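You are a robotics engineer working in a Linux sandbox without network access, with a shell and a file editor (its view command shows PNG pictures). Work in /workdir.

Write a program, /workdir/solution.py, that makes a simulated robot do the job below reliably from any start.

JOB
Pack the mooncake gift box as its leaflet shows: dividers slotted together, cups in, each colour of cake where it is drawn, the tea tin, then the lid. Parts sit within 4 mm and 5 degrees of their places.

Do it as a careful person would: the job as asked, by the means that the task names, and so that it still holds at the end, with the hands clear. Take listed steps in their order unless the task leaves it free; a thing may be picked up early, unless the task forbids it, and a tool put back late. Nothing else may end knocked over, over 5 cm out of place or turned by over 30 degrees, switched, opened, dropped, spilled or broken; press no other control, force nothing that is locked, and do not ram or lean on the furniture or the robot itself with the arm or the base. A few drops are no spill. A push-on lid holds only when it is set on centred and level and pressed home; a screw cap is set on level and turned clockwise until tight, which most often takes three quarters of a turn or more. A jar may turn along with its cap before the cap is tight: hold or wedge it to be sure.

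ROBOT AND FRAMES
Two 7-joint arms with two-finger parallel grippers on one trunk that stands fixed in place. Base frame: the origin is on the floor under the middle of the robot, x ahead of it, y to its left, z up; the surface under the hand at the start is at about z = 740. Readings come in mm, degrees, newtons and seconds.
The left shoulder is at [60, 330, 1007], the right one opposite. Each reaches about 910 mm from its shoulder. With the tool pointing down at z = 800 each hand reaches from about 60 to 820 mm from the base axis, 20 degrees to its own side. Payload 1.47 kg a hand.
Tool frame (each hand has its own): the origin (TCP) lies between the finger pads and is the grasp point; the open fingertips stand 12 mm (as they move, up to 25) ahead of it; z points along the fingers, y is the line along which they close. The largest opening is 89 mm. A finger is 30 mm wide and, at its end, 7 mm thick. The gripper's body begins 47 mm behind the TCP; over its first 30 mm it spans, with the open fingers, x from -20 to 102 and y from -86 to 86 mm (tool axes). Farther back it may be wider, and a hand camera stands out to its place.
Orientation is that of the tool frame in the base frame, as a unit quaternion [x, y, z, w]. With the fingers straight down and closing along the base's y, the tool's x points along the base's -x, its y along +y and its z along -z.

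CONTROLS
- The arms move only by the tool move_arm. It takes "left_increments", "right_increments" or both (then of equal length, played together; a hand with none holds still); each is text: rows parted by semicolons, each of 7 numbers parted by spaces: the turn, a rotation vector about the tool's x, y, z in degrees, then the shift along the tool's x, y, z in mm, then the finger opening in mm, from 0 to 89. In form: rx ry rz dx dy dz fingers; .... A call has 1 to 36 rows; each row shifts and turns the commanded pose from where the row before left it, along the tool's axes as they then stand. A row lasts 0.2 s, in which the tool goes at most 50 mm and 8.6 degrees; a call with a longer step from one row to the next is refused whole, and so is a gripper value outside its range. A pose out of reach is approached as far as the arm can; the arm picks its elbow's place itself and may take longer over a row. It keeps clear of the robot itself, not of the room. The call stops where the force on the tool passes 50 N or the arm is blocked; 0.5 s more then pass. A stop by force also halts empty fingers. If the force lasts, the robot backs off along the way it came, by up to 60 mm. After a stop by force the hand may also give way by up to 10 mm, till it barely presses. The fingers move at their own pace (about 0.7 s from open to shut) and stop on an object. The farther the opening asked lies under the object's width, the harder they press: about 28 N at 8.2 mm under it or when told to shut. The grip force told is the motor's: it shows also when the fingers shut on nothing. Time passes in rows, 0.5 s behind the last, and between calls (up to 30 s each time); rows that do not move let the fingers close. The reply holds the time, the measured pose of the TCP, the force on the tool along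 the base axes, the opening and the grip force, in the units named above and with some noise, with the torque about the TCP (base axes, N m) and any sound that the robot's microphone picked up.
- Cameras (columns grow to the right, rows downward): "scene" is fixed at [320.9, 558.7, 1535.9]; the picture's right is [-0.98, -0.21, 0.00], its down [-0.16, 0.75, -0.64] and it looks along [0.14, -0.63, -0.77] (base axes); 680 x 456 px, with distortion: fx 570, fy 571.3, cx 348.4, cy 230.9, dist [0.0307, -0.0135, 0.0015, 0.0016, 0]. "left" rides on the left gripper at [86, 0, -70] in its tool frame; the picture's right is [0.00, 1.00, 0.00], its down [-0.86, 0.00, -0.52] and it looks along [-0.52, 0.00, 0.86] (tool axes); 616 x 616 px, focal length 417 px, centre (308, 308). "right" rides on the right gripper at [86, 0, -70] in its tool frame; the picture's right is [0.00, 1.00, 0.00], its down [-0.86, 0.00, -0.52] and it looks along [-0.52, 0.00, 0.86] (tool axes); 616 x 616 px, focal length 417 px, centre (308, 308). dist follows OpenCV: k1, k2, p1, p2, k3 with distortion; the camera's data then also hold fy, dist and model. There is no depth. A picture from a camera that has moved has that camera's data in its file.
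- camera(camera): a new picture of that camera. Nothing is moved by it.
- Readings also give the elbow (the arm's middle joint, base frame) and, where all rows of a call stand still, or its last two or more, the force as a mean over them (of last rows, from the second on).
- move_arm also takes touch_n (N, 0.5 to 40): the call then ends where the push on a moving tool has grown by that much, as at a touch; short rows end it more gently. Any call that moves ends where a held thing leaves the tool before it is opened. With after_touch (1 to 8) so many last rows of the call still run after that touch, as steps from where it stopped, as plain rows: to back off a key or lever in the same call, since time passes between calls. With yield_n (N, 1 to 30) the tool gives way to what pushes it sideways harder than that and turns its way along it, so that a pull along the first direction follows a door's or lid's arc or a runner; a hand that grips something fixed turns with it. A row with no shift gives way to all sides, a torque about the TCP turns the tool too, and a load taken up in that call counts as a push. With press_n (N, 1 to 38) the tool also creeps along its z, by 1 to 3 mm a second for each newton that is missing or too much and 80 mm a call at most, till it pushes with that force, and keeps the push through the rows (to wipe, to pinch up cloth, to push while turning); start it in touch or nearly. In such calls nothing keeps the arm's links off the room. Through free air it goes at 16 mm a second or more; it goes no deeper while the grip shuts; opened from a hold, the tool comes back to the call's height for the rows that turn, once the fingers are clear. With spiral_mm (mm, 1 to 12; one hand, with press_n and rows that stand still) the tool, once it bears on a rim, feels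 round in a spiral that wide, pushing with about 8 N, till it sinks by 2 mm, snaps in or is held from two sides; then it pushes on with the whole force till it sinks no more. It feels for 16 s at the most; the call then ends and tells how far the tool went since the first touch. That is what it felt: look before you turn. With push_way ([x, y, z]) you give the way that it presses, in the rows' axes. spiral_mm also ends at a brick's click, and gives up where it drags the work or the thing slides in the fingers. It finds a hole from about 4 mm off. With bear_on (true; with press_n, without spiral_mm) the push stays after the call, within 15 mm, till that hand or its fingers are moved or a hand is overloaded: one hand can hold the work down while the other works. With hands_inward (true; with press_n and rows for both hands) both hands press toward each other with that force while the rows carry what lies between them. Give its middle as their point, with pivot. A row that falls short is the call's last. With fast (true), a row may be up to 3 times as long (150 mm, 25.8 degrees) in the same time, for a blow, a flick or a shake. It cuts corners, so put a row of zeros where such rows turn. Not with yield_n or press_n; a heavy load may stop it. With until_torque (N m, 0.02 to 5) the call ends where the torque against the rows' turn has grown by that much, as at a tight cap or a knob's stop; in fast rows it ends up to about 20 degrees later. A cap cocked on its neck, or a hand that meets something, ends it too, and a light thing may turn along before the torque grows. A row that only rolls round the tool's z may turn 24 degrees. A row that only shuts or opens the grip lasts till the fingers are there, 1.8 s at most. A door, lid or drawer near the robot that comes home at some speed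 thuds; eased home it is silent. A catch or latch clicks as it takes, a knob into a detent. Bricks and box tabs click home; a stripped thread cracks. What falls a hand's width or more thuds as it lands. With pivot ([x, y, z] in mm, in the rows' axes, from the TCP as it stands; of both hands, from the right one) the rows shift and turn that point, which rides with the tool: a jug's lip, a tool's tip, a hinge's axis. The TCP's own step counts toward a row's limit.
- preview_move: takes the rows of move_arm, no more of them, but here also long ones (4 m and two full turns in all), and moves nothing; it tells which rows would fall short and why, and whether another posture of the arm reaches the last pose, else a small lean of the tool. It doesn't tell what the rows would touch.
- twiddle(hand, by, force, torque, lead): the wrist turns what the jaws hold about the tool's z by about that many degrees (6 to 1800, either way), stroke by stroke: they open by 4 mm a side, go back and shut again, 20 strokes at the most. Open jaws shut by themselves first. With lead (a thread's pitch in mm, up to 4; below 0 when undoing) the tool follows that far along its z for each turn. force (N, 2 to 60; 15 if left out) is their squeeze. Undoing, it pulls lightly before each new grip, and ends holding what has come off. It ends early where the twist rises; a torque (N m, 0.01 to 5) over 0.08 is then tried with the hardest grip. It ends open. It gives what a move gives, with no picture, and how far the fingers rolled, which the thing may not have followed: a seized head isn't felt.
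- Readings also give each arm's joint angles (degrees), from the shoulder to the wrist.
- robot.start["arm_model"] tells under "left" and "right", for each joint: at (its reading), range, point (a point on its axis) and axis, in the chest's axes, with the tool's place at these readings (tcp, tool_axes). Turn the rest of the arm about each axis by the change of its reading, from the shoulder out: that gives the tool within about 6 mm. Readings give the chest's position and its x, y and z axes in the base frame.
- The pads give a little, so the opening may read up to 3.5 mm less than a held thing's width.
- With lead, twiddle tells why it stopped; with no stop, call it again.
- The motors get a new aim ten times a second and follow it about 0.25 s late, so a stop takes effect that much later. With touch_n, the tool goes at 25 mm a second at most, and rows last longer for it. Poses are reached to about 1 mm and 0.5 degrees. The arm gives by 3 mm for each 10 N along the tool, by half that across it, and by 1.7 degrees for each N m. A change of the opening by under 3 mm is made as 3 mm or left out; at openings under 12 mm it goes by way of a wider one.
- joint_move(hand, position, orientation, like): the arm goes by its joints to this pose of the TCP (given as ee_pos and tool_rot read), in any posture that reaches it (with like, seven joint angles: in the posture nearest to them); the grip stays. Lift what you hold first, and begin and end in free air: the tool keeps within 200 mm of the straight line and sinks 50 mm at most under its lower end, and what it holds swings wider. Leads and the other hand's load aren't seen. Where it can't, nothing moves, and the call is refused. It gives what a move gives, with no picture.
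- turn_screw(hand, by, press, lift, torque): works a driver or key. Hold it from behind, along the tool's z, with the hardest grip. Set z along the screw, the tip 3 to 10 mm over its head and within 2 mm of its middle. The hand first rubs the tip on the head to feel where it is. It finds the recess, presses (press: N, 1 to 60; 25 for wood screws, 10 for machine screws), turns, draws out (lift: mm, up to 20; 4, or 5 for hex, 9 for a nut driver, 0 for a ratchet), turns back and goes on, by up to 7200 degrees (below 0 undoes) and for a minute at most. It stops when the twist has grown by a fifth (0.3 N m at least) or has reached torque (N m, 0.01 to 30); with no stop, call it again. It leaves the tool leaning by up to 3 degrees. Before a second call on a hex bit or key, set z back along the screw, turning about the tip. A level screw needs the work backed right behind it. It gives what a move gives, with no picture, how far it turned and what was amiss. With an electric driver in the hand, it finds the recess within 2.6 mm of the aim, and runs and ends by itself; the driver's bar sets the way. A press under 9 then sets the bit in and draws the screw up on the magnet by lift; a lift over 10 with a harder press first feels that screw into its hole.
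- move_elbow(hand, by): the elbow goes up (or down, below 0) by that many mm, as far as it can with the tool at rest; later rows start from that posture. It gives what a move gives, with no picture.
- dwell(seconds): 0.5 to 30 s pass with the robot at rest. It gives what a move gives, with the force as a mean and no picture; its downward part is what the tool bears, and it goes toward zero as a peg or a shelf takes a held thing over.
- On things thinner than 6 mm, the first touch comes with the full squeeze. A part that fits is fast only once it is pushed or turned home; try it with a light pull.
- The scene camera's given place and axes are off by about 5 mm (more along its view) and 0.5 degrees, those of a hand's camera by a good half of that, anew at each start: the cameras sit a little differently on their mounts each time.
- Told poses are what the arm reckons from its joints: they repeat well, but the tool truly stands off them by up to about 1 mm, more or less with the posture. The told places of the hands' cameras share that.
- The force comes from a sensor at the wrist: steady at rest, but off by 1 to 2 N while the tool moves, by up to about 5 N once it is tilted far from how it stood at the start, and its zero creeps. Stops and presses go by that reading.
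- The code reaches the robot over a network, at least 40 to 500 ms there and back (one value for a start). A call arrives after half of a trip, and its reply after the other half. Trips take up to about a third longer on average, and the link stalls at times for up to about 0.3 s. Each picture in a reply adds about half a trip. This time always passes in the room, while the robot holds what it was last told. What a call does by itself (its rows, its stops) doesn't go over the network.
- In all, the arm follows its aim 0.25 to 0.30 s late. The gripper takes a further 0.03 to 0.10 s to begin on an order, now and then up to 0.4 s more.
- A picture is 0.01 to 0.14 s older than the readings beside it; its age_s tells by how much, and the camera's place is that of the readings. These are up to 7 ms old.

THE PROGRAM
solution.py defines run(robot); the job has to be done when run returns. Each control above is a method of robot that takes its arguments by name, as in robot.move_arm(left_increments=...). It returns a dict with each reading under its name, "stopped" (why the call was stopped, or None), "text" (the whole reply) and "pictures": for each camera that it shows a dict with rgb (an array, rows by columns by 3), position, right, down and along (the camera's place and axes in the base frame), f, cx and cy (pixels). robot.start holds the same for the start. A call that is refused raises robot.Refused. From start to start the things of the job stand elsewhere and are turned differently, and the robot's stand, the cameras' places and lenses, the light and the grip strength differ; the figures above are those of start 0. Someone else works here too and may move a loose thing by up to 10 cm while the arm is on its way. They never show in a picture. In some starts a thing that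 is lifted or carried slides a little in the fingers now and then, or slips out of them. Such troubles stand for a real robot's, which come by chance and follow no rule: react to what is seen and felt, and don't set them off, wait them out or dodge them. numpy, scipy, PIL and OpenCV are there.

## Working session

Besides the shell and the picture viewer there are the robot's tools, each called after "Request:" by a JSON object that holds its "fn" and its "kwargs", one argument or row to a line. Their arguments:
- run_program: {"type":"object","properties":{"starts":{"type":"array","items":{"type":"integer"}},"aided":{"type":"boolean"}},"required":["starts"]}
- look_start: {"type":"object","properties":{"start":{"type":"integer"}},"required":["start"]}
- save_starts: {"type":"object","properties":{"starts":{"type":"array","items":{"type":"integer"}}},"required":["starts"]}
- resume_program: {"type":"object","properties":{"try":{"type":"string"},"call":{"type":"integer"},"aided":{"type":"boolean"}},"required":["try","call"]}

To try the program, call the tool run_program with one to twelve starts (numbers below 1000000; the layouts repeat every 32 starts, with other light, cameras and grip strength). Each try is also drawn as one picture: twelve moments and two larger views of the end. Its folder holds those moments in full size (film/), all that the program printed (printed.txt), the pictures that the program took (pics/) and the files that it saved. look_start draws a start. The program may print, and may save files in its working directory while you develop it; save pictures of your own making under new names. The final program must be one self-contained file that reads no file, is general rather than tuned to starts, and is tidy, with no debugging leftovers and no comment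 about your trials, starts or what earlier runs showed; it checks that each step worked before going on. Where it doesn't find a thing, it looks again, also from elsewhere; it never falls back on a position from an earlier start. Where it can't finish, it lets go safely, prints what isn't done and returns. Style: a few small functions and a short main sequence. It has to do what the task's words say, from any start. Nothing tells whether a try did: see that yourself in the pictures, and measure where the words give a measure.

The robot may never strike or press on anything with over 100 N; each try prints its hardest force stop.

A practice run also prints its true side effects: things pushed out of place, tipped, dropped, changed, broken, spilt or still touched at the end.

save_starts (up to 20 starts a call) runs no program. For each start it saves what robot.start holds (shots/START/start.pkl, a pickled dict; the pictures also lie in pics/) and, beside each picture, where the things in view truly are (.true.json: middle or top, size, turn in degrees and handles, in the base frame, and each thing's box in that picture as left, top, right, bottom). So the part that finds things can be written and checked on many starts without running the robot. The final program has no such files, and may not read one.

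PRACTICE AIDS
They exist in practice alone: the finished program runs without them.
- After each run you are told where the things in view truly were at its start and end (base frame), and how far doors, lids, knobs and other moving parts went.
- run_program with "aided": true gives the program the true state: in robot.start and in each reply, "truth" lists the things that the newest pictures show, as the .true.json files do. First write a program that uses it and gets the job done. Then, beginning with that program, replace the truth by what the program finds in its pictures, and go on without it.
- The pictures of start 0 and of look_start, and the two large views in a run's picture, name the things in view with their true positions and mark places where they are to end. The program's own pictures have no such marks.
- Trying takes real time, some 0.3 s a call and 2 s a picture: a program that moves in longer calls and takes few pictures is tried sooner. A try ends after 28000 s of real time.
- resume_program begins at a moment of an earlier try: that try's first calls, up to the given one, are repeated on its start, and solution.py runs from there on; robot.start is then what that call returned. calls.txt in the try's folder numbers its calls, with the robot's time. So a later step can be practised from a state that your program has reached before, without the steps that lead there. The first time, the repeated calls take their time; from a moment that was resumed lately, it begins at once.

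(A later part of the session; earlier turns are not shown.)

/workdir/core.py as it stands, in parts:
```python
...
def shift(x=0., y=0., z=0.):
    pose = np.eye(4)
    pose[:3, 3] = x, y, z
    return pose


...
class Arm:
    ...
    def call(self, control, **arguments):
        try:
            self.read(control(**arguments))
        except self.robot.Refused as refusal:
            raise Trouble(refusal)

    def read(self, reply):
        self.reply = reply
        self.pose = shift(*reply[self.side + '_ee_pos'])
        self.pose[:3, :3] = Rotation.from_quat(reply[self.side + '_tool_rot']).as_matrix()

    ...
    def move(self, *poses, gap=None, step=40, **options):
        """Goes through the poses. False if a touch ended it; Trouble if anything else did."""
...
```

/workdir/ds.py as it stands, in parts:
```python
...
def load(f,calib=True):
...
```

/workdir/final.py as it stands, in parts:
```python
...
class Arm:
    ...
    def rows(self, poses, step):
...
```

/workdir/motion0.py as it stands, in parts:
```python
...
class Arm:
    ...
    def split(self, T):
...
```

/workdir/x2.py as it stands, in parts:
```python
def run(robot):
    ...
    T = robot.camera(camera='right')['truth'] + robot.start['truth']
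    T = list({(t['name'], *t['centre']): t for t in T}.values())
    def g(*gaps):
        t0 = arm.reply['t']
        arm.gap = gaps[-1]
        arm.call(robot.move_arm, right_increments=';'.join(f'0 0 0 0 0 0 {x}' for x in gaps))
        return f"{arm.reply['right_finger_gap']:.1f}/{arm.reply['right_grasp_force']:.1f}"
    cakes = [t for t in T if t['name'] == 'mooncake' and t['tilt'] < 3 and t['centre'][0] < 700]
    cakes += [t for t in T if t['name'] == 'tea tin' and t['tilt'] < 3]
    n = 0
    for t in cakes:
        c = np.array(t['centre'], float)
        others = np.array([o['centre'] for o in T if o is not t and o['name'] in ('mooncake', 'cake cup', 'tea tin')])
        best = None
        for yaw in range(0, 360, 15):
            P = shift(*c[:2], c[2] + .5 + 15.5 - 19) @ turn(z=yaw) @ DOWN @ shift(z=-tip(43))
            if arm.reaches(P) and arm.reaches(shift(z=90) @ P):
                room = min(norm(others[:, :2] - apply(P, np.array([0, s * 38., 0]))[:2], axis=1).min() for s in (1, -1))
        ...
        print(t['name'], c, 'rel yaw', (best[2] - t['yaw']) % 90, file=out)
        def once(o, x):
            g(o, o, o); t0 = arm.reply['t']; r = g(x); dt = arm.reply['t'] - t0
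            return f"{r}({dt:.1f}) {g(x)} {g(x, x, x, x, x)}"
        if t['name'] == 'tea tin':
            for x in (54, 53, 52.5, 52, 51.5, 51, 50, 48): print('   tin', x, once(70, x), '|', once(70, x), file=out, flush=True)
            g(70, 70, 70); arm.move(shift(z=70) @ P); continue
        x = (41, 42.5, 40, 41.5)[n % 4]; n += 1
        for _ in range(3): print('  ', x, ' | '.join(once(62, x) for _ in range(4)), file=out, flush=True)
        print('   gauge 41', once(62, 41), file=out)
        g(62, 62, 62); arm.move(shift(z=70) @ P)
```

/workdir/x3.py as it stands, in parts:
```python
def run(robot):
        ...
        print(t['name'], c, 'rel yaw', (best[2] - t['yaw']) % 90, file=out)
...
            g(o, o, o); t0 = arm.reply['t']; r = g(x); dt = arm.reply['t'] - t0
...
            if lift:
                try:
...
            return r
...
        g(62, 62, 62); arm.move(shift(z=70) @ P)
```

```bash
cd /workdir && for s in 1 5; do cat runs/015_start$s/log.txt; done
```

```text
mooncake [ 570. -349.  767.] rel yaw 22.0
   41 42.8/4.5(2.0) 42.8/4.8 42.8/4.4 | 42.8/4.4(2.0) 42.8/4.6 42.8/4.2 | 42.3/2.0(1.3) 40.3/0.0 40.9/0.1 | 40.9/0.0(1.5) 40.9/0.1 40.9/0.4
   41 40.9/0.1(1.2) 40.9/0.0 40.9/0.1 | 40.9/0.1(1.3) 40.9/0.2 40.9/0.0 | 40.9/0.1(1.3) 40.9/0.0 40.9/0.0 | 40.9/0.0(1.2) 40.9/0.0 40.9/0.0
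   41 40.9/0.1(1.3) 40.9/0.0 40.9/0.0 | 40.9/0.0(1.5) 40.9/0.1 40.9/0.1 | 40.9/0.0(1.3) 40.9/0.1 40.9/0.0 | 40.9/0.1(1.3) 40.9/0.0 40.9/0.1
   gauge 41 40.9/0.1(1.2) 40.9/0.0 40.9/0.0
mooncake [ 571. -193.  767.] rel yaw 18.0
   42.5 42.8/0.8(1.8) 42.8/1.0 42.8/0.9 | 42.8/1.3(1.2) 42.8/0.7 42.8/0.2 | 43.1/1.0(1.2) 43.1/0.8 43.1/1.1 | 42.3/1.0(1.2) 42.3/0.5 42.3/1.1
   42.5 42.8/1.2(1.2) 42.8/1.3 42.8/1.1 | 43.1/1.0(1.2) 43.1/1.1 43.1/0.5 | 42.3/1.0(1.2) 42.3/1.7 42.3/1.1 | 42.8/1.1(1.2) 42.8/1.1 42.8/1.2
   42.5 43.1/0.3(1.3) 43.1/0.7 43.1/0.8 | 42.3/1.1(1.3) 42.3/1.2 42.3/1.1 | 42.8/1.0(1.2) 42.8/0.6 42.8/1.5 | 42.8/0.4(1.2) 43.1/0.3 43.1/1.0
   gauge 41 41.2/3.9(1.2) 41.2/3.8 41.2/3.6
mooncake [ 467. -316.  767.] rel yaw 49.0
   40 41.7/5.5(1.8) 41.7/5.8 41.7/5.3 | 41.7/5.5(2.2) 41.7/5.2 41.7/4.7 | 41.7/6.6(1.9) 41.7/6.3 41.7/6.0 | 41.7/5.3(2.0) 41.7/5.0 41.7/5.4
   40 41.7/5.1(2.1) 41.7/5.7 41.7/5.1 | 41.7/5.1(2.0) 41.7/5.8 41.7/5.4 | 41.2/5.3(2.1) 41.2/6.2 41.2/5.7 | 41.7/5.7(2.0) 41.7/5.6 41.7/5.2
   40 41.2/5.8(1.8) 41.2/5.5 41.2/5.7 | 41.7/4.1(1.9) 41.7/4.8 41.7/4.2 | 41.2/5.4(1.8) 41.2/5.2 41.2/5.9 | 49.6/0.7(2.1) 40.9/1.9 40.9/1.9
   gauge 41 41.2/1.4(1.4) 41.2/1.9 41.2/0.4
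tea tin [ 481. -236.  772.] rel yaw 60.0
   tin 54 54.0/0.0(1.2) 54.0/0.0 54.0/0.1 | 54.0/0.0(1.2) 54.0/0.0 54.0/0.0
   tin 53 53.2/0.5(1.3) 53.2/0.2 53.2/1.0 | 53.2/0.3(1.3) 53.2/0.2 53.2/0.2
   tin 52.5 53.2/3.0(1.2) 53.2/2.4 53.2/1.4 | 53.2/2.6(1.2) 53.2/2.9 53.2/3.1
   tin 52 53.2/27.1(1.7) 53.2/27.1 53.2/27.1 | 53.2/27.6(1.3) 53.2/26.7 53.2/27.0
   tin 51.5 53.2/17.5(1.4) 53.2/17.7 53.2/18.3 | 53.2/17.7(1.2) 53.2/17.8 53.2/17.7
   tin 51 53.2/18.0(1.2) 53.2/17.8 53.2/17.6 | 53.2/18.0(1.3) 53.2/18.0 53.2/17.6
   tin 50 53.2/18.7(1.4) 53.2/18.3 53.2/18.6 | 53.2/17.3(1.4) 53.2/18.4 53.2/17.9
   tin 48 53.2/16.5(2.0) 53.2/17.3 53.2/16.5 | 53.2/16.5(2.0) 53.2/17.1 53.2/16.7
mooncake [ 645. -342.  767.] rel yaw 80.0
   41 42.9/4.2(1.1) 42.9/4.3 42.9/4.3 | 42.5/5.5(1.6) 42.5/5.3 42.5/5.0 | 42.9/4.2(1.0) 42.9/3.8 42.9/3.9 | 41.4/9.0(1.6) 42.9/4.9 42.9/4.7
   41 42.9/3.7(1.1) 42.5/4.9 42.5/4.5 | 42.9/4.9(1.1) 42.9/3.5 42.9/3.6 | 42.5/4.8(1.1) 42.5/4.9 42.5/4.6 | 42.9/3.4(1.3) 42.9/3.4 42.9/3.9
   41 42.5/5.0(1.1) 42.5/4.3 42.5/4.4 | 42.9/3.9(1.1) 42.9/3.6 42.9/3.7 | 42.5/4.4(1.1) 42.5/4.2 42.5/4.1 | 42.9/3.6(1.1) 42.9/3.7 42.9/3.6
   gauge 41 42.5/4.4(1.1) 42.5/4.8 42.5/4.6
mooncake [ 486. -154.  767.] rel yaw 87.0
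   42.5 43.7/3.2(1.0) 43.7/3.5 43.7/3.1 | 43.7/3.2(1.1) 43.7/3.0 43.7/3.3 | 44.0/2.6(1.0) 44.0/3.0 44.0/3.1 | 44.0/3.4(1.0) 44.0/2.9 44.0/3.1
   42.5 44.0/2.3(1.1) 44.0/2.7 44.0/3.3 | 44.0/2.6(1.1) 44.0/2.9 44.0/2.7 | 44.0/2.4(1.1) 44.0/3.0 44.0/2.8 | 44.0/2.3(1.1) 44.0/2.6 44.0/3.4
   42.5 44.0/2.9(1.1) 44.0/2.8 44.0/2.7 | 44.0/2.4(1.1) 44.0/2.7 44.0/3.1 | 44.0/2.5(1.1) 44.0/2.8 44.0/2.8 | 44.0/3.4(1.1) 44.0/3.4 44.0/2.7
   gauge 41 43.3/5.3(1.1) 43.3/5.2 43.3/5.3
mooncake [ 625. -216.  767.] rel yaw 87.0
   40 42.9/6.9(1.3) 42.9/7.4 42.9/6.7 | 42.9/7.6(1.8) 42.9/7.1 42.9/7.1 | 42.9/7.3(1.9) 42.9/7.7 42.9/7.7 | 42.9/7.3(1.6) 42.9/7.5 42.9/7.6
   40 42.9/6.5(1.6) 42.9/7.6 42.9/7.0 | 42.5/7.8(1.8) 42.5/7.6 42.5/6.9 | 42.9/7.7(1.8) 42.5/7.5 42.5/7.8 | 42.5/7.4(1.8) 42.5/7.5 42.5/7.5
   40 42.9/7.6(1.6) 42.5/7.4 42.5/6.9 | 42.9/7.3(1.6) 42.9/6.7 42.9/6.7 | 42.9/7.5(1.6) 42.9/7.2 42.9/7.5 | 42.9/8.1(1.8) 42.9/7.5 42.9/7.5
   gauge 41 42.9/6.2(1.1) 42.9/5.8 42.9/6.5
mooncake [ 617. -135.  767.] rel yaw 25.0
   41.5 43.3/4.5(1.1) 43.3/4.3 43.3/3.8 | 42.9/5.7(1.8) 42.9/5.2 42.9/5.5 | 43.3/4.2(1.3) 43.3/3.9 43.3/4.8 | 43.3/5.2(1.1) 43.3/5.3 43.3/4.4
   41.5 43.3/3.4(1.3) 43.3/3.7 43.3/3.6 | 43.3/4.0(1.1) 43.3/5.1 43.3/4.6 | 43.3/3.5(1.3) 43.7/4.0 43.7/3.8 | 43.3/4.6(1.1) 43.3/4.8 43.3/4.5
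   41.5 43.3/4.3(1.1) 43.7/3.7 43.7/3.7 | 43.3/4.0(1.0) 43.3/4.9 43.3/4.9 | 43.3/4.0(1.1) 43.7/3.8 43.7/3.4 | 43.3/4.6(1.1) 43.3/4.7 43.3/4.4
   gauge 41 42.9/5.0(1.0) 43.3/5.2 43.3/5.6
tea tin [ 508. -229.  772.] rel yaw 10.0
   tin 54 53.6/0.0(1.1) 53.6/0.0 53.6/0.1 | 53.6/0.0(1.1) 53.6/0.0 53.6/0.1
   tin 53 53.6/0.2(1.1) 53.6/0.1 53.6/0.1 | 53.6/0.0(1.0) 53.6/0.0 53.6/0.1
   tin 52.5 53.3/1.8(1.1) 53.3/1.3 53.3/0.9 | 53.3/2.4(1.0) 53.3/2.2 53.3/2.4
   tin 52 53.3/3.1(1.4) 53.3/2.7 53.3/2.4 | 53.3/2.7(1.0) 53.3/2.6 53.3/2.1
   tin 51.5 53.3/17.7(1.5) 53.3/17.5 53.3/17.6 | 53.3/18.3(1.7) 53.3/18.4 53.3/18.0
   tin 51 53.3/18.3(1.3) 53.3/17.9 53.3/17.9 | 53.3/17.9(1.3) 53.3/17.8 53.3/17.8
   tin 50 53.3/18.3(1.2) 53.3/18.8 53.3/18.4 | 53.3/18.0(1.2) 53.3/18.0 53.3/18.0
   tin 48 53.3/16.5(1.6) 53.3/16.5 53.3/17.0 | 53.3/16.7(1.7) 53.3/16.8 53.3/16.6
```

```bash
cd /workdir && python3 - <<'EOF'
s=open('x2.py').read()
s=s.replace("""    cakes += [t for t in T if t['name'] == 'tea tin' and t['tilt'] < 3]\n""","")
a=s.index("        def once"); b=s.index("        g(62, 62, 62); arm.move")
s=s[:a]+"""        def once(o, x, lift=False):
            g(o, o, o); t0 = arm.reply['t']; r = g(x); dt = arm.reply['t'] - t0
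            r = f"{r}({dt:.1f}) {g(x, x, x)}"
            if lift:
                try:
                    arm.move(shift(z=25) @ P, step=10); r += f" up {arm.reply['right_grasp_force']}"
                    tt = [u for u in robot.camera(camera='right')['truth'] if u['name'] == 'mooncake' and norm(np.array(u['centre'])[:2] - c[:2]) < 20]
                    r += f" z{tt[0]['centre'][2] - c[2] if tt else '?'}"
                except Trouble as e: r += ' T:' + str(e)[:60]
                try: arm.move(P, step=5)
                except Trouble as e: r += ' T2:' + str(e)[:60]
            return r
        x = (43.5, 44, 43, 43.5)[n % 4]; n += 1
        for k in range(3): print('  ', x, ' | '.join(once((62, 62, 51)[k], x, i == 3) for i in range(4)), file=out, flush=True)
"""+s[b:]
open('x3.py','w').write(s)
EOF
cat core.py x3.py > solution.py
```

```text
(no output)
```

Request:
{"fn": "run_program", "kwargs": {
  "starts": [1,33,37],
  "aided": true
}}

```text
start 1: the program ran to its end; ended at 241 s after 163 calls; force stops 0; side effects: gift purple broken; picture: runs/016_start1/film.png
truly, at the start (base frame, mm): long divider middle [550.0, 258.0, 770.0], turned -90.0 degrees; short divider middle [460.0, 259.0, 770.0], turned -90.0 degrees; short divider middle [505.0, 258.0, 770.0], turned -90.0 degrees; cake cup middle [693.0, 52.0, 761.0], turned -90.0 degrees; mooncake middle [570.0, -349.0, 767.0], turned 83.0 degrees; cake cup middle [725.0, -93.0, 761.0], turned 170.0 degrees; mooncake middle [571.0, -193.0, 767.0], turned 162.0 degrees; cake cup middle [763.0, -374.0, 758.0], turned 80.0 degrees; mooncake middle [765.0, -282.0, 767.0], turned 82.0 degrees; cake cup middle [652.0, -215.0, 761.0], turned 127.0 degrees; mooncake middle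 [467.0, -316.0, 767.0], turned -34.0 degrees; cake cup middle [656.0, -330.0, 761.0], turned -99.0 degrees; mooncake middle [431.0, -33.0, 767.0], turned -178.0 degrees; tea tin middle [481.0, -236.0, 772.0], turned -90.0 degrees; mooncake box lid middle [675.0, 242.0, 774.0], turned -90.0 degrees; mooncake box middle [543.0, 8.0, 776.0], turned -90.0 degrees
truly, at the end (base frame, mm): long divider middle [550.0, 258.0, 770.0], turned -90.0 degrees; short divider middle [460.0, 259.0, 770.0], turned -90.0 degrees; short divider middle [505.0, 258.0, 770.0], turned -90.0 degrees; cake cup middle [693.0, 52.0, 761.0], turned -90.0 degrees; mooncake middle [570.0, -349.0, 767.0], turned 84.0 degrees; cake cup middle [725.0, -93.0, 761.0], turned 170.0 degrees; mooncake middle [573.0, -193.0, 767.0], turned 164.0 degrees; cake cup middle [763.0, -374.0, 758.0], turned 80.0 degrees; mooncake middle [765.0, -282.0, 767.0], turned 82.0 degrees; cake cup middle [652.0, -215.0, 761.0], turned 127.0 degrees; mooncake middle [467.0, -317.0, 767.0], turned -32.0 degrees; cake cup middle [656.0, -330.0, 761.0], turned -99.0 degrees; mooncake middle [431.0, -33.0, 767.0], turned -178.0 degrees; tea tin middle [481.0, -236.0, 772.0], turned -90.0 degrees; mooncake box lid middle [675.0, 242.0, 774.0], turned -90.0 degrees; mooncake box middle [543.0, 8.0, 776.0], turned -90.0 degrees

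start 33: the program ran to its end; ended at 209 s after 159 calls; force stops 0; side effects: none; picture: runs/016_start33/film.png
truly, at the start (base frame, mm): long divider middle [550.0, 258.0, 770.0], turned -90.0 degrees; short divider middle [460.0, 259.0, 770.0], turned -90.0 degrees; short divider middle [505.0, 258.0, 770.0], turned -90.0 degrees; cake cup middle [693.0, 52.0, 761.0], turned -90.0 degrees; mooncake middle [570.0, -349.0, 767.0], turned 83.0 degrees; cake cup middle [725.0, -93.0, 761.0], turned 170.0 degrees; mooncake middle [571.0, -193.0, 767.0], turned 162.0 degrees; cake cup middle [763.0, -374.0, 758.0], turned 80.0 degrees; mooncake middle [765.0, -282.0, 767.0], turned 82.0 degrees; cake cup middle [652.0, -215.0, 761.0], turned 127.0 degrees; mooncake middle [467.0, -316.0, 767.0], turned -34.0 degrees; cake cup middle [656.0, -330.0, 761.0], turned -99.0 degrees; mooncake middle [431.0, -33.0, 767.0], turned -178.0 degrees; tea tin middle [481.0, -236.0, 772.0], turned -90.0 degrees; mooncake box lid middle [675.0, 242.0, 774.0], turned -90.0 degrees; mooncake box middle [543.0, 8.0, 776.0], turned -90.0 degrees
truly, at the end (base frame, mm): long divider middle [550.0, 258.0, 770.0], turned -90.0 degrees; short divider middle [460.0, 259.0, 770.0], turned -90.0 degrees; short divider middle [505.0, 258.0, 770.0], turned -90.0 degrees; cake cup middle [693.0, 52.0, 761.0], turned -90.0 degrees; mooncake middle [570.0, -349.0, 767.0], turned 84.0 degrees; cake cup middle [725.0, -93.0, 761.0], turned 170.0 degrees; mooncake middle [572.0, -193.0, 767.0], turned 163.0 degrees; cake cup middle [763.0, -374.0, 758.0], turned 80.0 degrees; mooncake middle [765.0, -282.0, 767.0], turned 82.0 degrees; cake cup middle [652.0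, -215.0, 761.0], turned 127.0 degrees; mooncake middle [468.0, -316.0, 767.0], turned -33.0 degrees; cake cup middle [656.0, -330.0, 761.0], turned -99.0 degrees; mooncake middle [431.0, -33.0, 767.0], turned -178.0 degrees; tea tin middle [481.0, -236.0, 772.0], turned -90.0 degrees; mooncake box lid middle [675.0, 242.0, 774.0], turned -90.0 degrees; mooncake box middle [543.0, 8.0, 776.0], turned -90.0 degrees

start 37: the program ran to its end; ended at 275 s after 214 calls; force stops 0; side effects: none; picture: runs/016_start37/film.png
truly, at the start (base frame, mm): long divider middle [534.0, 270.0, 770.0], turned -85.0 degrees; short divider middle [444.0, 262.0, 770.0], turned -85.0 degrees; short divider middle [489.0, 266.0, 770.0], turned -85.0 degrees; cake cup middle [695.0, 77.0, 761.0], turned -85.0 degrees; mooncake middle [645.0, -342.0, 767.0], turned -110.0 degrees; cake cup middle [685.0, -8.0, 761.0], turned 105.0 degrees; mooncake middle [486.0, -154.0, 767.0], turned -72.0 degrees; cake cup middle [728.0, -104.0, 761.0], turned 40.0 degrees; mooncake middle [625.0, -216.0, 767.0], turned 33.0 degrees; cake cup middle [711.0, -256.0, 761.0], turned -172.0 degrees; mooncake middle [519.0, -364.0, 764.0], turned -57.0 degrees; cake cup middle [803.0, -311.0, 761.0], turned -138.0 degrees; mooncake middle [617.0, -135.0, 767.0], turned -115.0 degrees; tea tin middle [508.0, -229.0, 772.0], turned -85.0 degrees; mooncake box lid middle [660.0, 264.0, 774.0], turned -85.0 degrees; mooncake box middle [549.0, 20.0, 776.0], turned -85.0 degrees
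truly, at the end (base frame, mm): long divider middle [534.0, 270.0, 770.0], turned -85.0 degrees; short divider middle [444.0, 262.0, 770.0], turned -85.0 degrees; short divider middle [489.0, 266.0, 770.0], turned -85.0 degrees; cake cup middle [695.0, 77.0, 761.0], turned -85.0 degrees; cake cup middle [685.0, -8.0, 761.0], turned 105.0 degrees; mooncake middle [486.0, -154.0, 767.0], turned -71.0 degrees; cake cup middle [728.0, -104.0, 761.0], turned 40.0 degrees; mooncake middle [625.0, -216.0, 767.0], turned 33.0 degrees; cake cup middle [711.0, -256.0, 761.0], turned -172.0 degrees; cake cup middle [805.0, -311.0, 760.0], turned -138.0 degrees; mooncake middle [617.0, -135.0, 767.0], turned -114.0 degrees; tea tin middle [508.0, -229.0, 772.0], turned -85.0 degrees; mooncake box lid middle [660.0, 264.0, 774.0], turned -85.0 degrees; mooncake box middle [549.0, 20.0, 776.0], turned -85.0 degrees; mooncake board middle [603.0, 24.0, 751.0], turned -85.0 degrees; mooncake leaflet middle [888.0, 105.0, 873.0], turned -88.0 degrees
```

```bash
cd /workdir && for s in 1 33 37; do cat runs/016_start$s/log.txt; done
```

```text
mooncake [ 570. -349.  767.] rel yaw 22.0
   43.5 41.2/20.1(1.3) 43.7/0.0 | 43.7/0.0(1.5) 43.7/0.1 | 43.7/0.1(1.2) 43.7/0.0 | 43.7/0.0(1.2) 43.7/0.1 up 0.0 z0.0
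   43.5 43.7/0.1(1.2) 43.7/0.1 | 43.7/0.2(1.2) 43.7/0.1 | 43.7/0.1(1.2) 43.7/0.0 | 43.7/0.1(1.2) 43.7/0.1 up 0.1 z0.0
   43.5 43.7/0.1(1.3) 43.7/0.1 | 43.7/0.1(1.3) 43.7/0.2 | 43.7/0.1(1.2) 43.7/0.0 | 43.7/0.1(1.2) 43.7/0.1 up 0.1 z0.0
mooncake [ 571. -193.  767.] rel yaw 18.0
   44 44.0/0.8(1.3) 44.0/1.0 | 44.5/0.4(1.2) 44.5/0.9 | 44.5/0.6(1.3) 44.5/0.3 | 44.0/1.8(1.2) 44.0/0.9 up 0.7 z25.0
   44 44.0/0.5(1.2) 44.0/0.8 | 44.5/1.0(1.3) 44.5/0.7 | 44.5/0.2(1.2) 44.5/0.1 | 44.0/0.6(1.3) 44.0/0.9 up 0.8 z25.0
   44 44.0/0.7(1.3) 44.0/1.0 | 44.5/0.8(1.2) 44.5/0.5 | 44.5/0.2(1.2) 44.5/0.3 | 44.5/0.1(1.2) 44.5/0.0 up 0.0 z0.0
mooncake [ 467. -316.  767.] rel yaw 49.0
   43 40.0/18.2(1.4) 45.6/0.0 | 42.3/0.0(1.3) 42.3/0.1 | 42.3/0.1(1.2) 42.3/0.0 | 42.3/0.0(1.3) 42.3/0.1 up 0.1 z0.0
   43 42.3/0.1(1.3) 42.3/0.1 | 42.3/0.1(1.5) 42.3/0.1 | 42.3/0.1(1.2) 42.3/0.1 | 42.3/0.1(1.2) 42.3/0.0 up 0.0 z0.0
   43 42.3/0.0(1.2) 42.3/0.0 | 42.3/0.0(1.3) 42.3/0.0 | 42.3/0.2(1.3) 42.3/0.1 | 42.3/0.1(1.3) 42.3/0.1 up 0.1 z0.0
mooncake [ 570. -349.  767.] rel yaw 22.0
   43.5 42.8/15.0(1.1) 44.8/0.0 | 44.0/0.0(1.0) 44.0/0.1 | 44.0/0.0(1.0) 44.0/0.1 | 44.0/0.1(1.3) 44.0/0.1 up 0.1 z0.0
   43.5 44.0/0.0(1.1) 44.0/0.0 | 44.0/0.0(1.0) 44.0/0.0 | 44.0/0.1(1.1) 44.0/0.1 | 44.0/0.1(1.0) 44.0/0.2 up 0.0 z0.0
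   43.5 44.0/0.0(1.0) 44.0/0.1 | 44.0/0.1(1.0) 44.0/0.1 | 44.0/0.0(1.0) 44.0/0.0 | 44.0/0.1(1.0) 44.0/0.1 up 0.1 z0.0
mooncake [ 571. -193.  767.] rel yaw 18.0
   44 44.5/0.6(1.3) 44.5/1.1 | 44.5/0.2(1.1) 44.5/0.1 | 44.0/1.2(1.0) 44.0/0.5 | 44.0/0.7(1.0) 44.0/0.1 up 0.8 z26.0
   44 44.5/0.5(1.2) 44.5/1.0 | 44.5/0.1(1.1) 44.5/0.6 | 44.0/0.9(1.0) 44.0/1.6 | 44.0/0.5(1.0) 44.0/0.7 up 0.8 z26.0
   44 44.5/0.5(1.0) 44.5/0.6 | 44.5/0.3(1.1) 44.5/0.3 | 44.5/0.0(1.0) 44.5/0.1 | 44.0/1.4(1.0) 44.0/0.8 up 1.2 z26.0
mooncake [ 467. -316.  767.] rel yaw 49.0
   43 43.5/2.2(1.0) 43.5/2.2 | 43.5/1.8(1.3) 43.5/2.3 | 42.8/17.2(1.0) 42.8/0.1 | 42.8/0.1(1.1) 42.8/0.1 up 0.2 z0.0
   43 42.8/0.0(1.0) 42.8/0.0 | 42.8/0.2(1.2) 42.8/0.0 | 42.8/0.1(1.1) 42.8/0.1 | 42.8/0.1(1.1) 42.8/0.0 up 0.1 z0.0
   43 42.8/0.2(1.1) 42.8/0.0 | 42.8/0.0(1.0) 42.8/0.1 | 42.8/0.0(1.1) 42.8/0.0 | 42.8/0.0(1.0) 42.8/0.1 up 0.1 z0.0
mooncake [ 645. -342.  767.] rel yaw 80.0
   43.5 43.2/13.3(1.1) 43.6/0.4 | 43.9/1.2(1.2) 43.9/0.9 | 43.6/1.1(1.0) 43.6/1.2 | 43.9/1.0(1.1) 43.9/0.9 up 0.9 z26.0
   43.5 43.9/1.1(1.1) 43.9/0.6 | 43.6/1.7(1.0) 43.6/1.4 | 43.9/1.0(1.0) 43.9/0.4 | 43.9/1.1(1.0) 43.9/0.5 up 0.8 z26.0
   43.5 43.6/0.8(1.1) 43.6/1.3 | 43.9/0.3(1.1) 43.9/0.4 | 43.9/1.0(1.0) 43.9/0.8 | 43.6/1.6(1.0) 43.6/1.3 up 1.0 z25.0
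mooncake [ 486. -154.  767.] rel yaw 87.0
   44 44.4/2.4(1.1) 44.4/2.0 | 41.5/19.6(1.1) 43.9/0.0 | 43.9/0.3(1.1) 43.9/0.3 | 43.9/0.1(1.1) 43.9/0.4 up 0.0 z0.0
   44 43.9/0.0(1.0) 43.9/0.1 | 43.9/0.1(1.0) 43.9/0.2 | 43.9/0.1(1.0) 43.9/0.0 | 43.9/0.0(1.2) 43.9/0.1 up 0.0 z0.0
   44 43.9/0.0(1.1) 43.9/0.1 | 43.9/0.1(1.3) 43.9/0.0 | 43.9/0.1(1.1) 43.9/0.1 | 43.9/0.0(1.1) 43.9/0.1 up 0.1 z0.0
mooncake [ 625. -216.  767.] rel yaw 87.0
   43 43.6/4.8(1.0) 43.9/4.4 | 43.9/4.3(1.2) 43.9/4.3 | 43.9/3.0(1.0) 43.9/3.1 | 43.9/3.3(1.1) 44.4/3.2 up 2.8 z26.0
   43 44.4/2.5(1.1) 44.4/2.7 | 43.9/4.4(1.1) 43.9/4.1 | 43.9/4.3(1.1) 43.9/4.2 | 43.9/3.0(1.0) 43.9/3.4 up 3.3 z26.0
   43 43.9/3.0(1.3) 43.9/3.7 | 44.4/2.6(1.1) 44.4/2.8 | 43.9/4.2(1.1) 43.9/4.2 | 43.9/3.4(1.3) 43.9/4.3 up 4.4 z26.0
mooncake [ 617. -135.  767.] rel yaw 25.0
   43.5 41.5/20.3(1.2) 43.2/0.0 | 43.6/0.4(1.2) 43.6/0.1 | 43.6/0.1(1.0) 43.6/0.1 | 43.6/0.2(1.0) 43.6/0.0 up 0.0 z0.0
   43.5 43.6/0.0(1.1) 43.6/0.1 | 43.6/0.1(1.1) 43.6/0.0 | 43.6/0.1(1.0) 43.6/0.0 | 43.6/0.1(1.0) 43.6/0.0 up 0.0 z0.0
   43.5 43.6/0.1(1.1) 43.6/0.1 | 43.6/0.0(1.1) 43.6/0.0 | 43.6/0.1(1.1) 43.6/0.2 | 43.6/0.0(1.0) 43.6/0.0 up 0.0 z0.0
```

```bash
cd /workdir && python3 - <<'EOF'
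s=open('x3.py').read()
s=s.replace("    cakes =","""    for a in (46, 45.3):
        print('air', a, [(round(d, 1), g(62, 62) and g(a), g(a - d)) for d in (2.5, 3.05, 3.5, 4, 4.5, 5, 5.5, 6.1)], file=out)
    cakes =""",1)
a=s.index("        def once"); b=s.index("        g(62, 62, 62); arm.move")
s=s[:a]+"""        def once(o, x):
            g(62); g(o); t0 = arm.reply['t']; r = g(x); dt = arm.reply['t'] - t0
            return f"{r}({dt:.1f}) {g(x)}"
        o, x = ((47.2, 41), (47.2, 41), (46.6, 40.4), (47.2, 41))[n % 4]; n += 1
        for k in range(3): print('  ', o, x, ' | '.join(once(o, x) for i in range(6)), file=out, flush=True)
"""+s[b:]
open('x4.py','w').write(s)
EOF
cat core.py x4.py > solution.py
```

```text
(no output)
```

Request:
{"fn": "run_program", "kwargs": {
  "starts": [1,65],
  "aided": true
}}

```text
start 1: the program ran to its end; ended at 381 s after 291 calls; force stops 0; side effects: gift green broken; gift pink broken; gift purple broken; picture: runs/017_start1/film.png
truly, at the start (base frame, mm): long divider middle [550.0, 258.0, 770.0], turned -90.0 degrees; short divider middle [460.0, 259.0, 770.0], turned -90.0 degrees; short divider middle [505.0, 258.0, 770.0], turned -90.0 degrees; cake cup middle [693.0, 52.0, 761.0], turned -90.0 degrees; mooncake middle [570.0, -349.0, 767.0], turned 83.0 degrees; cake cup middle [725.0, -93.0, 761.0], turned 170.0 degrees; mooncake middle [571.0, -193.0, 767.0], turned 162.0 degrees; cake cup middle [763.0, -374.0, 758.0], turned 80.0 degrees; mooncake middle [765.0, -282.0, 767.0], turned 82.0 degrees; cake cup middle [652.0, -215.0, 761.0], turned 127.0 degrees; mooncake middle [467.0, -316.0, 767.0], turned -34.0 degrees; cake cup middle [656.0, -330.0, 761.0], turned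 -99.0 degrees; mooncake middle [431.0, -33.0, 767.0], turned -178.0 degrees; tea tin middle [481.0, -236.0, 772.0], turned -90.0 degrees; mooncake box lid middle [675.0, 242.0, 774.0], turned -90.0 degrees; mooncake box middle [543.0, 8.0, 776.0], turned -90.0 degrees
truly, at the end (base frame, mm): long divider middle [550.0, 258.0, 770.0], turned -90.0 degrees; short divider middle [460.0, 259.0, 770.0], turned -90.0 degrees; short divider middle [505.0, 258.0, 770.0], turned -90.0 degrees; cake cup middle [693.0, 52.0, 761.0], turned -90.0 degrees; mooncake middle [570.0, -349.0, 767.0], turned 83.0 degrees; cake cup middle [725.0, -93.0, 761.0], turned 170.0 degrees; mooncake middle [572.0, -193.0, 767.0], turned 163.0 degrees; cake cup middle [763.0, -374.0, 758.0], turned 80.0 degrees; mooncake middle [765.0, -282.0, 767.0], turned 82.0 degrees; cake cup middle [652.0, -215.0, 761.0], turned 127.0 degrees; mooncake middle [467.0, -316.0, 767.0], turned -33.0 degrees; cake cup middle [656.0, -330.0, 761.0], turned -99.0 degrees; mooncake middle [431.0, -33.0, 767.0], turned -178.0 degrees; tea tin middle [481.0, -236.0, 772.0], turned -90.0 degrees; mooncake box lid middle [675.0, 242.0, 774.0], turned -90.0 degrees; mooncake box middle [543.0, 8.0, 776.0], turned -90.0 degrees

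start 65: the program ran to its end; ended at 358 s after 286 calls; force stops 0; side effects: none; picture: runs/017_start65/film.png
truly, at the start (base frame, mm): long divider middle [550.0, 258.0, 770.0], turned -90.0 degrees; short divider middle [460.0, 259.0, 770.0], turned -90.0 degrees; short divider middle [505.0, 258.0, 770.0], turned -90.0 degrees; cake cup middle [693.0, 52.0, 761.0], turned -90.0 degrees; mooncake middle [570.0, -349.0, 767.0], turned 83.0 degrees; cake cup middle [725.0, -93.0, 761.0], turned 170.0 degrees; mooncake middle [571.0, -193.0, 767.0], turned 162.0 degrees; cake cup middle [763.0, -374.0, 758.0], turned 80.0 degrees; mooncake middle [765.0, -282.0, 767.0], turned 82.0 degrees; cake cup middle [652.0, -215.0, 761.0], turned 127.0 degrees; mooncake middle [467.0, -316.0, 767.0], turned -34.0 degrees; cake cup middle [656.0, -330.0, 761.0], turned -99.0 degrees; mooncake middle [431.0, -33.0, 767.0], turned -178.0 degrees; tea tin middle [481.0, -236.0, 772.0], turned -90.0 degrees; mooncake box lid middle [675.0, 242.0, 774.0], turned -90.0 degrees; mooncake box middle [543.0, 8.0, 776.0], turned -90.0 degrees
truly, at the end (base frame, mm): long divider middle [550.0, 258.0, 770.0], turned -90.0 degrees; short divider middle [460.0, 259.0, 770.0], turned -90.0 degrees; short divider middle [505.0, 258.0, 770.0], turned -90.0 degrees; cake cup middle [693.0, 52.0, 761.0], turned -90.0 degrees; mooncake middle [570.0, -350.0, 767.0], turned 84.0 degrees; cake cup middle [725.0, -93.0, 761.0], turned 170.0 degrees; cake cup middle [763.0, -375.0, 758.0], turned 81.0 degrees; mooncake middle [765.0, -282.0, 767.0], turned 82.0 degrees; cake cup middle [652.0, -215.0, 761.0], turned 127.0 degrees; mooncake middle [467.0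, -316.0, 767.0], turned -33.0 degrees; cake cup middle [656.0, -330.0, 761.0], turned -99.0 degrees; mooncake middle [431.0, -33.0, 767.0], turned -178.0 degrees; tea tin middle [481.0, -236.0, 772.0], turned -90.0 degrees; mooncake box lid middle [675.0, 242.0, 774.0], turned -90.0 degrees; mooncake box middle [543.0, 8.0, 776.0], turned -90.0 degrees; mooncake board middle [598.0, 8.0, 751.0], turned -90.0 degrees
```

```bash
cd /workdir && for s in 1 65; do sed "s/'//g" runs/017_start$s/log.txt; done
```

```text
air 46 [(2.5, 45.9/0.2, 42.8/0.2), (3.0, 45.9/0.1, 42.8/0.1), (3.5, 45.9/0.1, 42.8/0.0), (4, 45.9/0.0, 42.0/0.1), (4.5, 45.9/0.0, 40.9/0.0), (5, 45.9/0.0, 40.9/0.1), (5.5, 45.9/0.0, 40.0/0.0), (6.1, 45.9/0.1, 40.0/0.0)]
air 45.3 [(2.5, 44.8/0.1, 42.0/0.1), (3.0, 44.8/0.1, 42.0/0.0), (3.5, 44.8/0.1, 42.0/0.0), (4, 44.8/0.0, 40.9/0.0), (4.5, 44.8/0.0, 40.9/0.0), (5, 44.8/0.1, 40.0/0.0), (5.5, 44.8/0.1, 40.0/0.0), (6.1, 44.8/0.1, 38.9/0.1)]
mooncake [ 570. -349.  767.] rel yaw 22.0
   47.2 41 41.2/0.0(2.2) 41.2/0.9 | 41.2/0.3(1.2) 41.2/0.7 | 41.2/0.0(1.0) 41.2/0.0 | 41.2/0.0(1.2) 41.2/0.0 | 41.2/0.1(1.2) 41.2/0.1 | 41.2/0.1(1.2) 41.2/0.1
   47.2 41 41.2/0.1(1.2) 41.2/0.0 | 41.2/0.1(1.3) 41.2/0.1 | 41.2/0.0(1.2) 41.2/0.0 | 41.2/0.0(1.2) 41.2/0.0 | 41.2/0.1(1.2) 41.2/0.0 | 41.2/0.0(1.2) 41.2/0.0
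   47.2 41 41.2/0.1(1.3) 41.2/0.0 | 41.2/0.1(1.2) 41.2/0.1 | 41.2/0.0(1.3) 41.2/0.0 | 41.2/0.1(1.2) 41.2/0.0 | 41.2/0.1(1.3) 41.2/0.0 | 41.2/0.1(1.3) 41.2/0.1
mooncake [ 571. -193.  767.] rel yaw 18.0
   47.2 41 40.9/0.1(2.1) 41.2/0.7 | 41.2/0.3(1.3) 41.2/0.7 | 41.2/0.2(1.2) 41.2/0.3 | 41.2/0.0(1.2) 41.2/0.0 | 41.2/0.1(1.2) 41.2/0.1 | 41.7/0.1(1.2) 41.7/0.0
   47.2 41 41.7/0.0(1.3) 41.7/0.1 | 41.7/0.0(1.3) 41.7/0.1 | 41.7/0.1(1.3) 41.7/0.0 | 41.7/0.1(1.3) 41.7/0.1 | 41.7/0.0(1.2) 41.7/0.1 | 41.7/0.1(1.2) 41.7/0.1
   47.2 41 41.7/0.0(1.2) 41.7/0.1 | 41.7/0.0(1.2) 41.7/0.1 | 41.7/0.1(1.3) 41.7/0.1 | 41.7/0.0(1.2) 41.7/0.0 | 41.7/0.1(1.3) 41.7/0.1 | 40.9/1.1(1.3) 40.9/0.7
mooncake [ 467. -316.  767.] rel yaw 49.0
   46.6 40.4 41.7/7.6(2.0) 42.0/5.5 | 42.0/5.0(2.1) 42.0/4.5 | 42.0/5.6(2.0) 42.0/5.6 | 42.0/4.6(2.1) 42.0/4.0 | 36.7/0.1(2.0) 40.9/0.1 | 40.9/0.1(1.3) 40.9/0.0
   46.6 40.4 40.9/0.1(1.2) 40.9/0.0 | 40.9/0.1(1.2) 40.9/0.1 | 40.9/0.1(1.2) 40.9/0.0 | 40.9/0.2(1.3) 40.9/0.0 | 40.9/0.0(1.2) 40.9/0.0 | 40.0/0.1(1.3) 40.0/0.0
   46.6 40.4 40.0/0.0(1.2) 40.0/0.2 | 40.0/0.0(1.2) 40.0/0.1 | 40.0/0.0(1.3) 40.0/0.0 | 40.0/0.1(1.3) 40.0/0.0 | 40.0/0.1(1.2) 40.0/0.0 | 40.0/0.1(1.2) 40.0/0.0
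air 46 [(2.5, 45.9/0.1, 42.9/0.1), (3.0, 45.9/0.0, 42.9/0.1), (3.5, 45.9/0.2, 42.9/0.1), (4, 45.9/0.1, 42.1/0.1), (4.5, 45.9/0.0, 42.1/0.1), (5, 45.9/0.0, 40.8/0.1), (5.5, 45.6/0.0, 40.8/0.0), (6.1, 45.6/0.0, 39.7/0.1)]
air 45.3 [(2.5, 44.8/0.1, 41.6/0.0), (3.0, 44.8/0.0, 41.6/0.1), (3.5, 44.8/0.1, 41.6/0.0), (4, 45.6/0.0, 41.6/0.0), (4.5, 45.6/0.0, 40.8/0.0), (5, 45.6/0.0, 40.8/0.1), (5.5, 45.6/0.1, 39.7/0.1), (6.1, 45.6/0.0, 38.9/0.0)]
mooncake [ 570. -349.  767.] rel yaw 22.0
   47.2 41 43.2/4.4(1.2) 43.2/4.6 | 43.2/4.2(1.2) 43.2/4.2 | 43.2/4.6(1.2) 43.2/4.1 | 43.2/4.0(1.1) 43.2/4.1 | 43.2/4.2(1.2) 43.2/3.9 | 43.2/3.5(1.2) 43.2/3.8
   47.2 41 43.2/4.3(1.4) 43.2/4.3 | 43.2/3.8(1.2) 43.2/4.2 | 43.2/4.5(1.2) 43.2/4.1 | 43.2/4.0(1.2) 43.2/3.6 | 43.2/4.2(1.3) 43.2/4.1 | 43.2/4.2(1.1) 43.2/4.0
   47.2 41 43.2/4.3(1.2) 43.2/4.2 | 43.2/4.3(1.2) 43.2/4.0 | 43.2/4.1(1.2) 43.2/4.2 | 43.2/3.6(1.2) 43.2/4.1 | 43.2/4.2(1.2) 43.2/4.1 | 43.2/3.7(1.2) 43.2/4.8
mooncake [ 571. -193.  767.] rel yaw 18.0
   47.2 41 42.9/3.6(1.2) 42.9/4.0 | 42.9/3.9(1.1) 42.9/4.3 | 42.9/3.8(1.3) 42.9/4.2 | 42.9/4.3(1.2) 42.9/3.7 | 42.9/4.2(1.3) 42.9/3.9 | 42.9/4.2(1.2) 42.9/4.7
   47.2 41 42.9/3.6(1.2) 42.9/3.6 | 42.9/4.3(1.2) 42.9/4.4 | 43.2/3.3(1.2) 43.2/2.9 | 42.9/3.6(1.0) 42.9/3.7 | 42.9/3.6(1.2) 42.9/4.0 | 42.9/4.0(1.1) 42.9/4.2
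   47.2 41 43.2/2.8(1.4) 43.2/2.4 | 42.9/3.7(1.2) 42.9/3.3 | 42.9/3.8(1.2) 42.9/3.5 | 42.9/3.1(1.1) 43.2/2.8 | 42.9/3.2(1.3) 42.9/3.1 | 42.9/3.9(1.1) 42.9/3.5
mooncake [ 467. -316.  767.] rel yaw 49.0
   46.6 40.4 42.9/4.4(1.1) 42.9/4.6 | 43.2/5.1(1.1) 43.2/5.3 | 42.9/5.5(1.2) 42.9/4.7 | 42.9/4.0(1.2) 43.2/4.2 | 42.9/5.2(1.1) 42.9/4.7 | 42.9/5.1(1.2) 42.9/4.5
   46.6 40.4 43.2/4.0(1.1) 43.2/4.4 | 42.9/4.7(1.1) 42.9/5.0 | 42.9/4.4(1.1) 43.2/4.8 | 42.9/4.1(1.3) 42.9/4.6 | 42.9/4.2(1.1) 42.9/3.9 | 42.9/5.2(1.2) 42.9/5.0
   46.6 40.4 42.9/4.4(1.3) 42.9/4.1 | 42.9/5.2(1.2) 42.9/4.5 | 42.9/4.3(1.2) 42.9/4.4 | 42.9/4.3(1.2) 42.9/4.3 | 42.9/3.5(1.2) 42.9/3.6 | 42.9/4.3(1.2) 42.9/3.9
```

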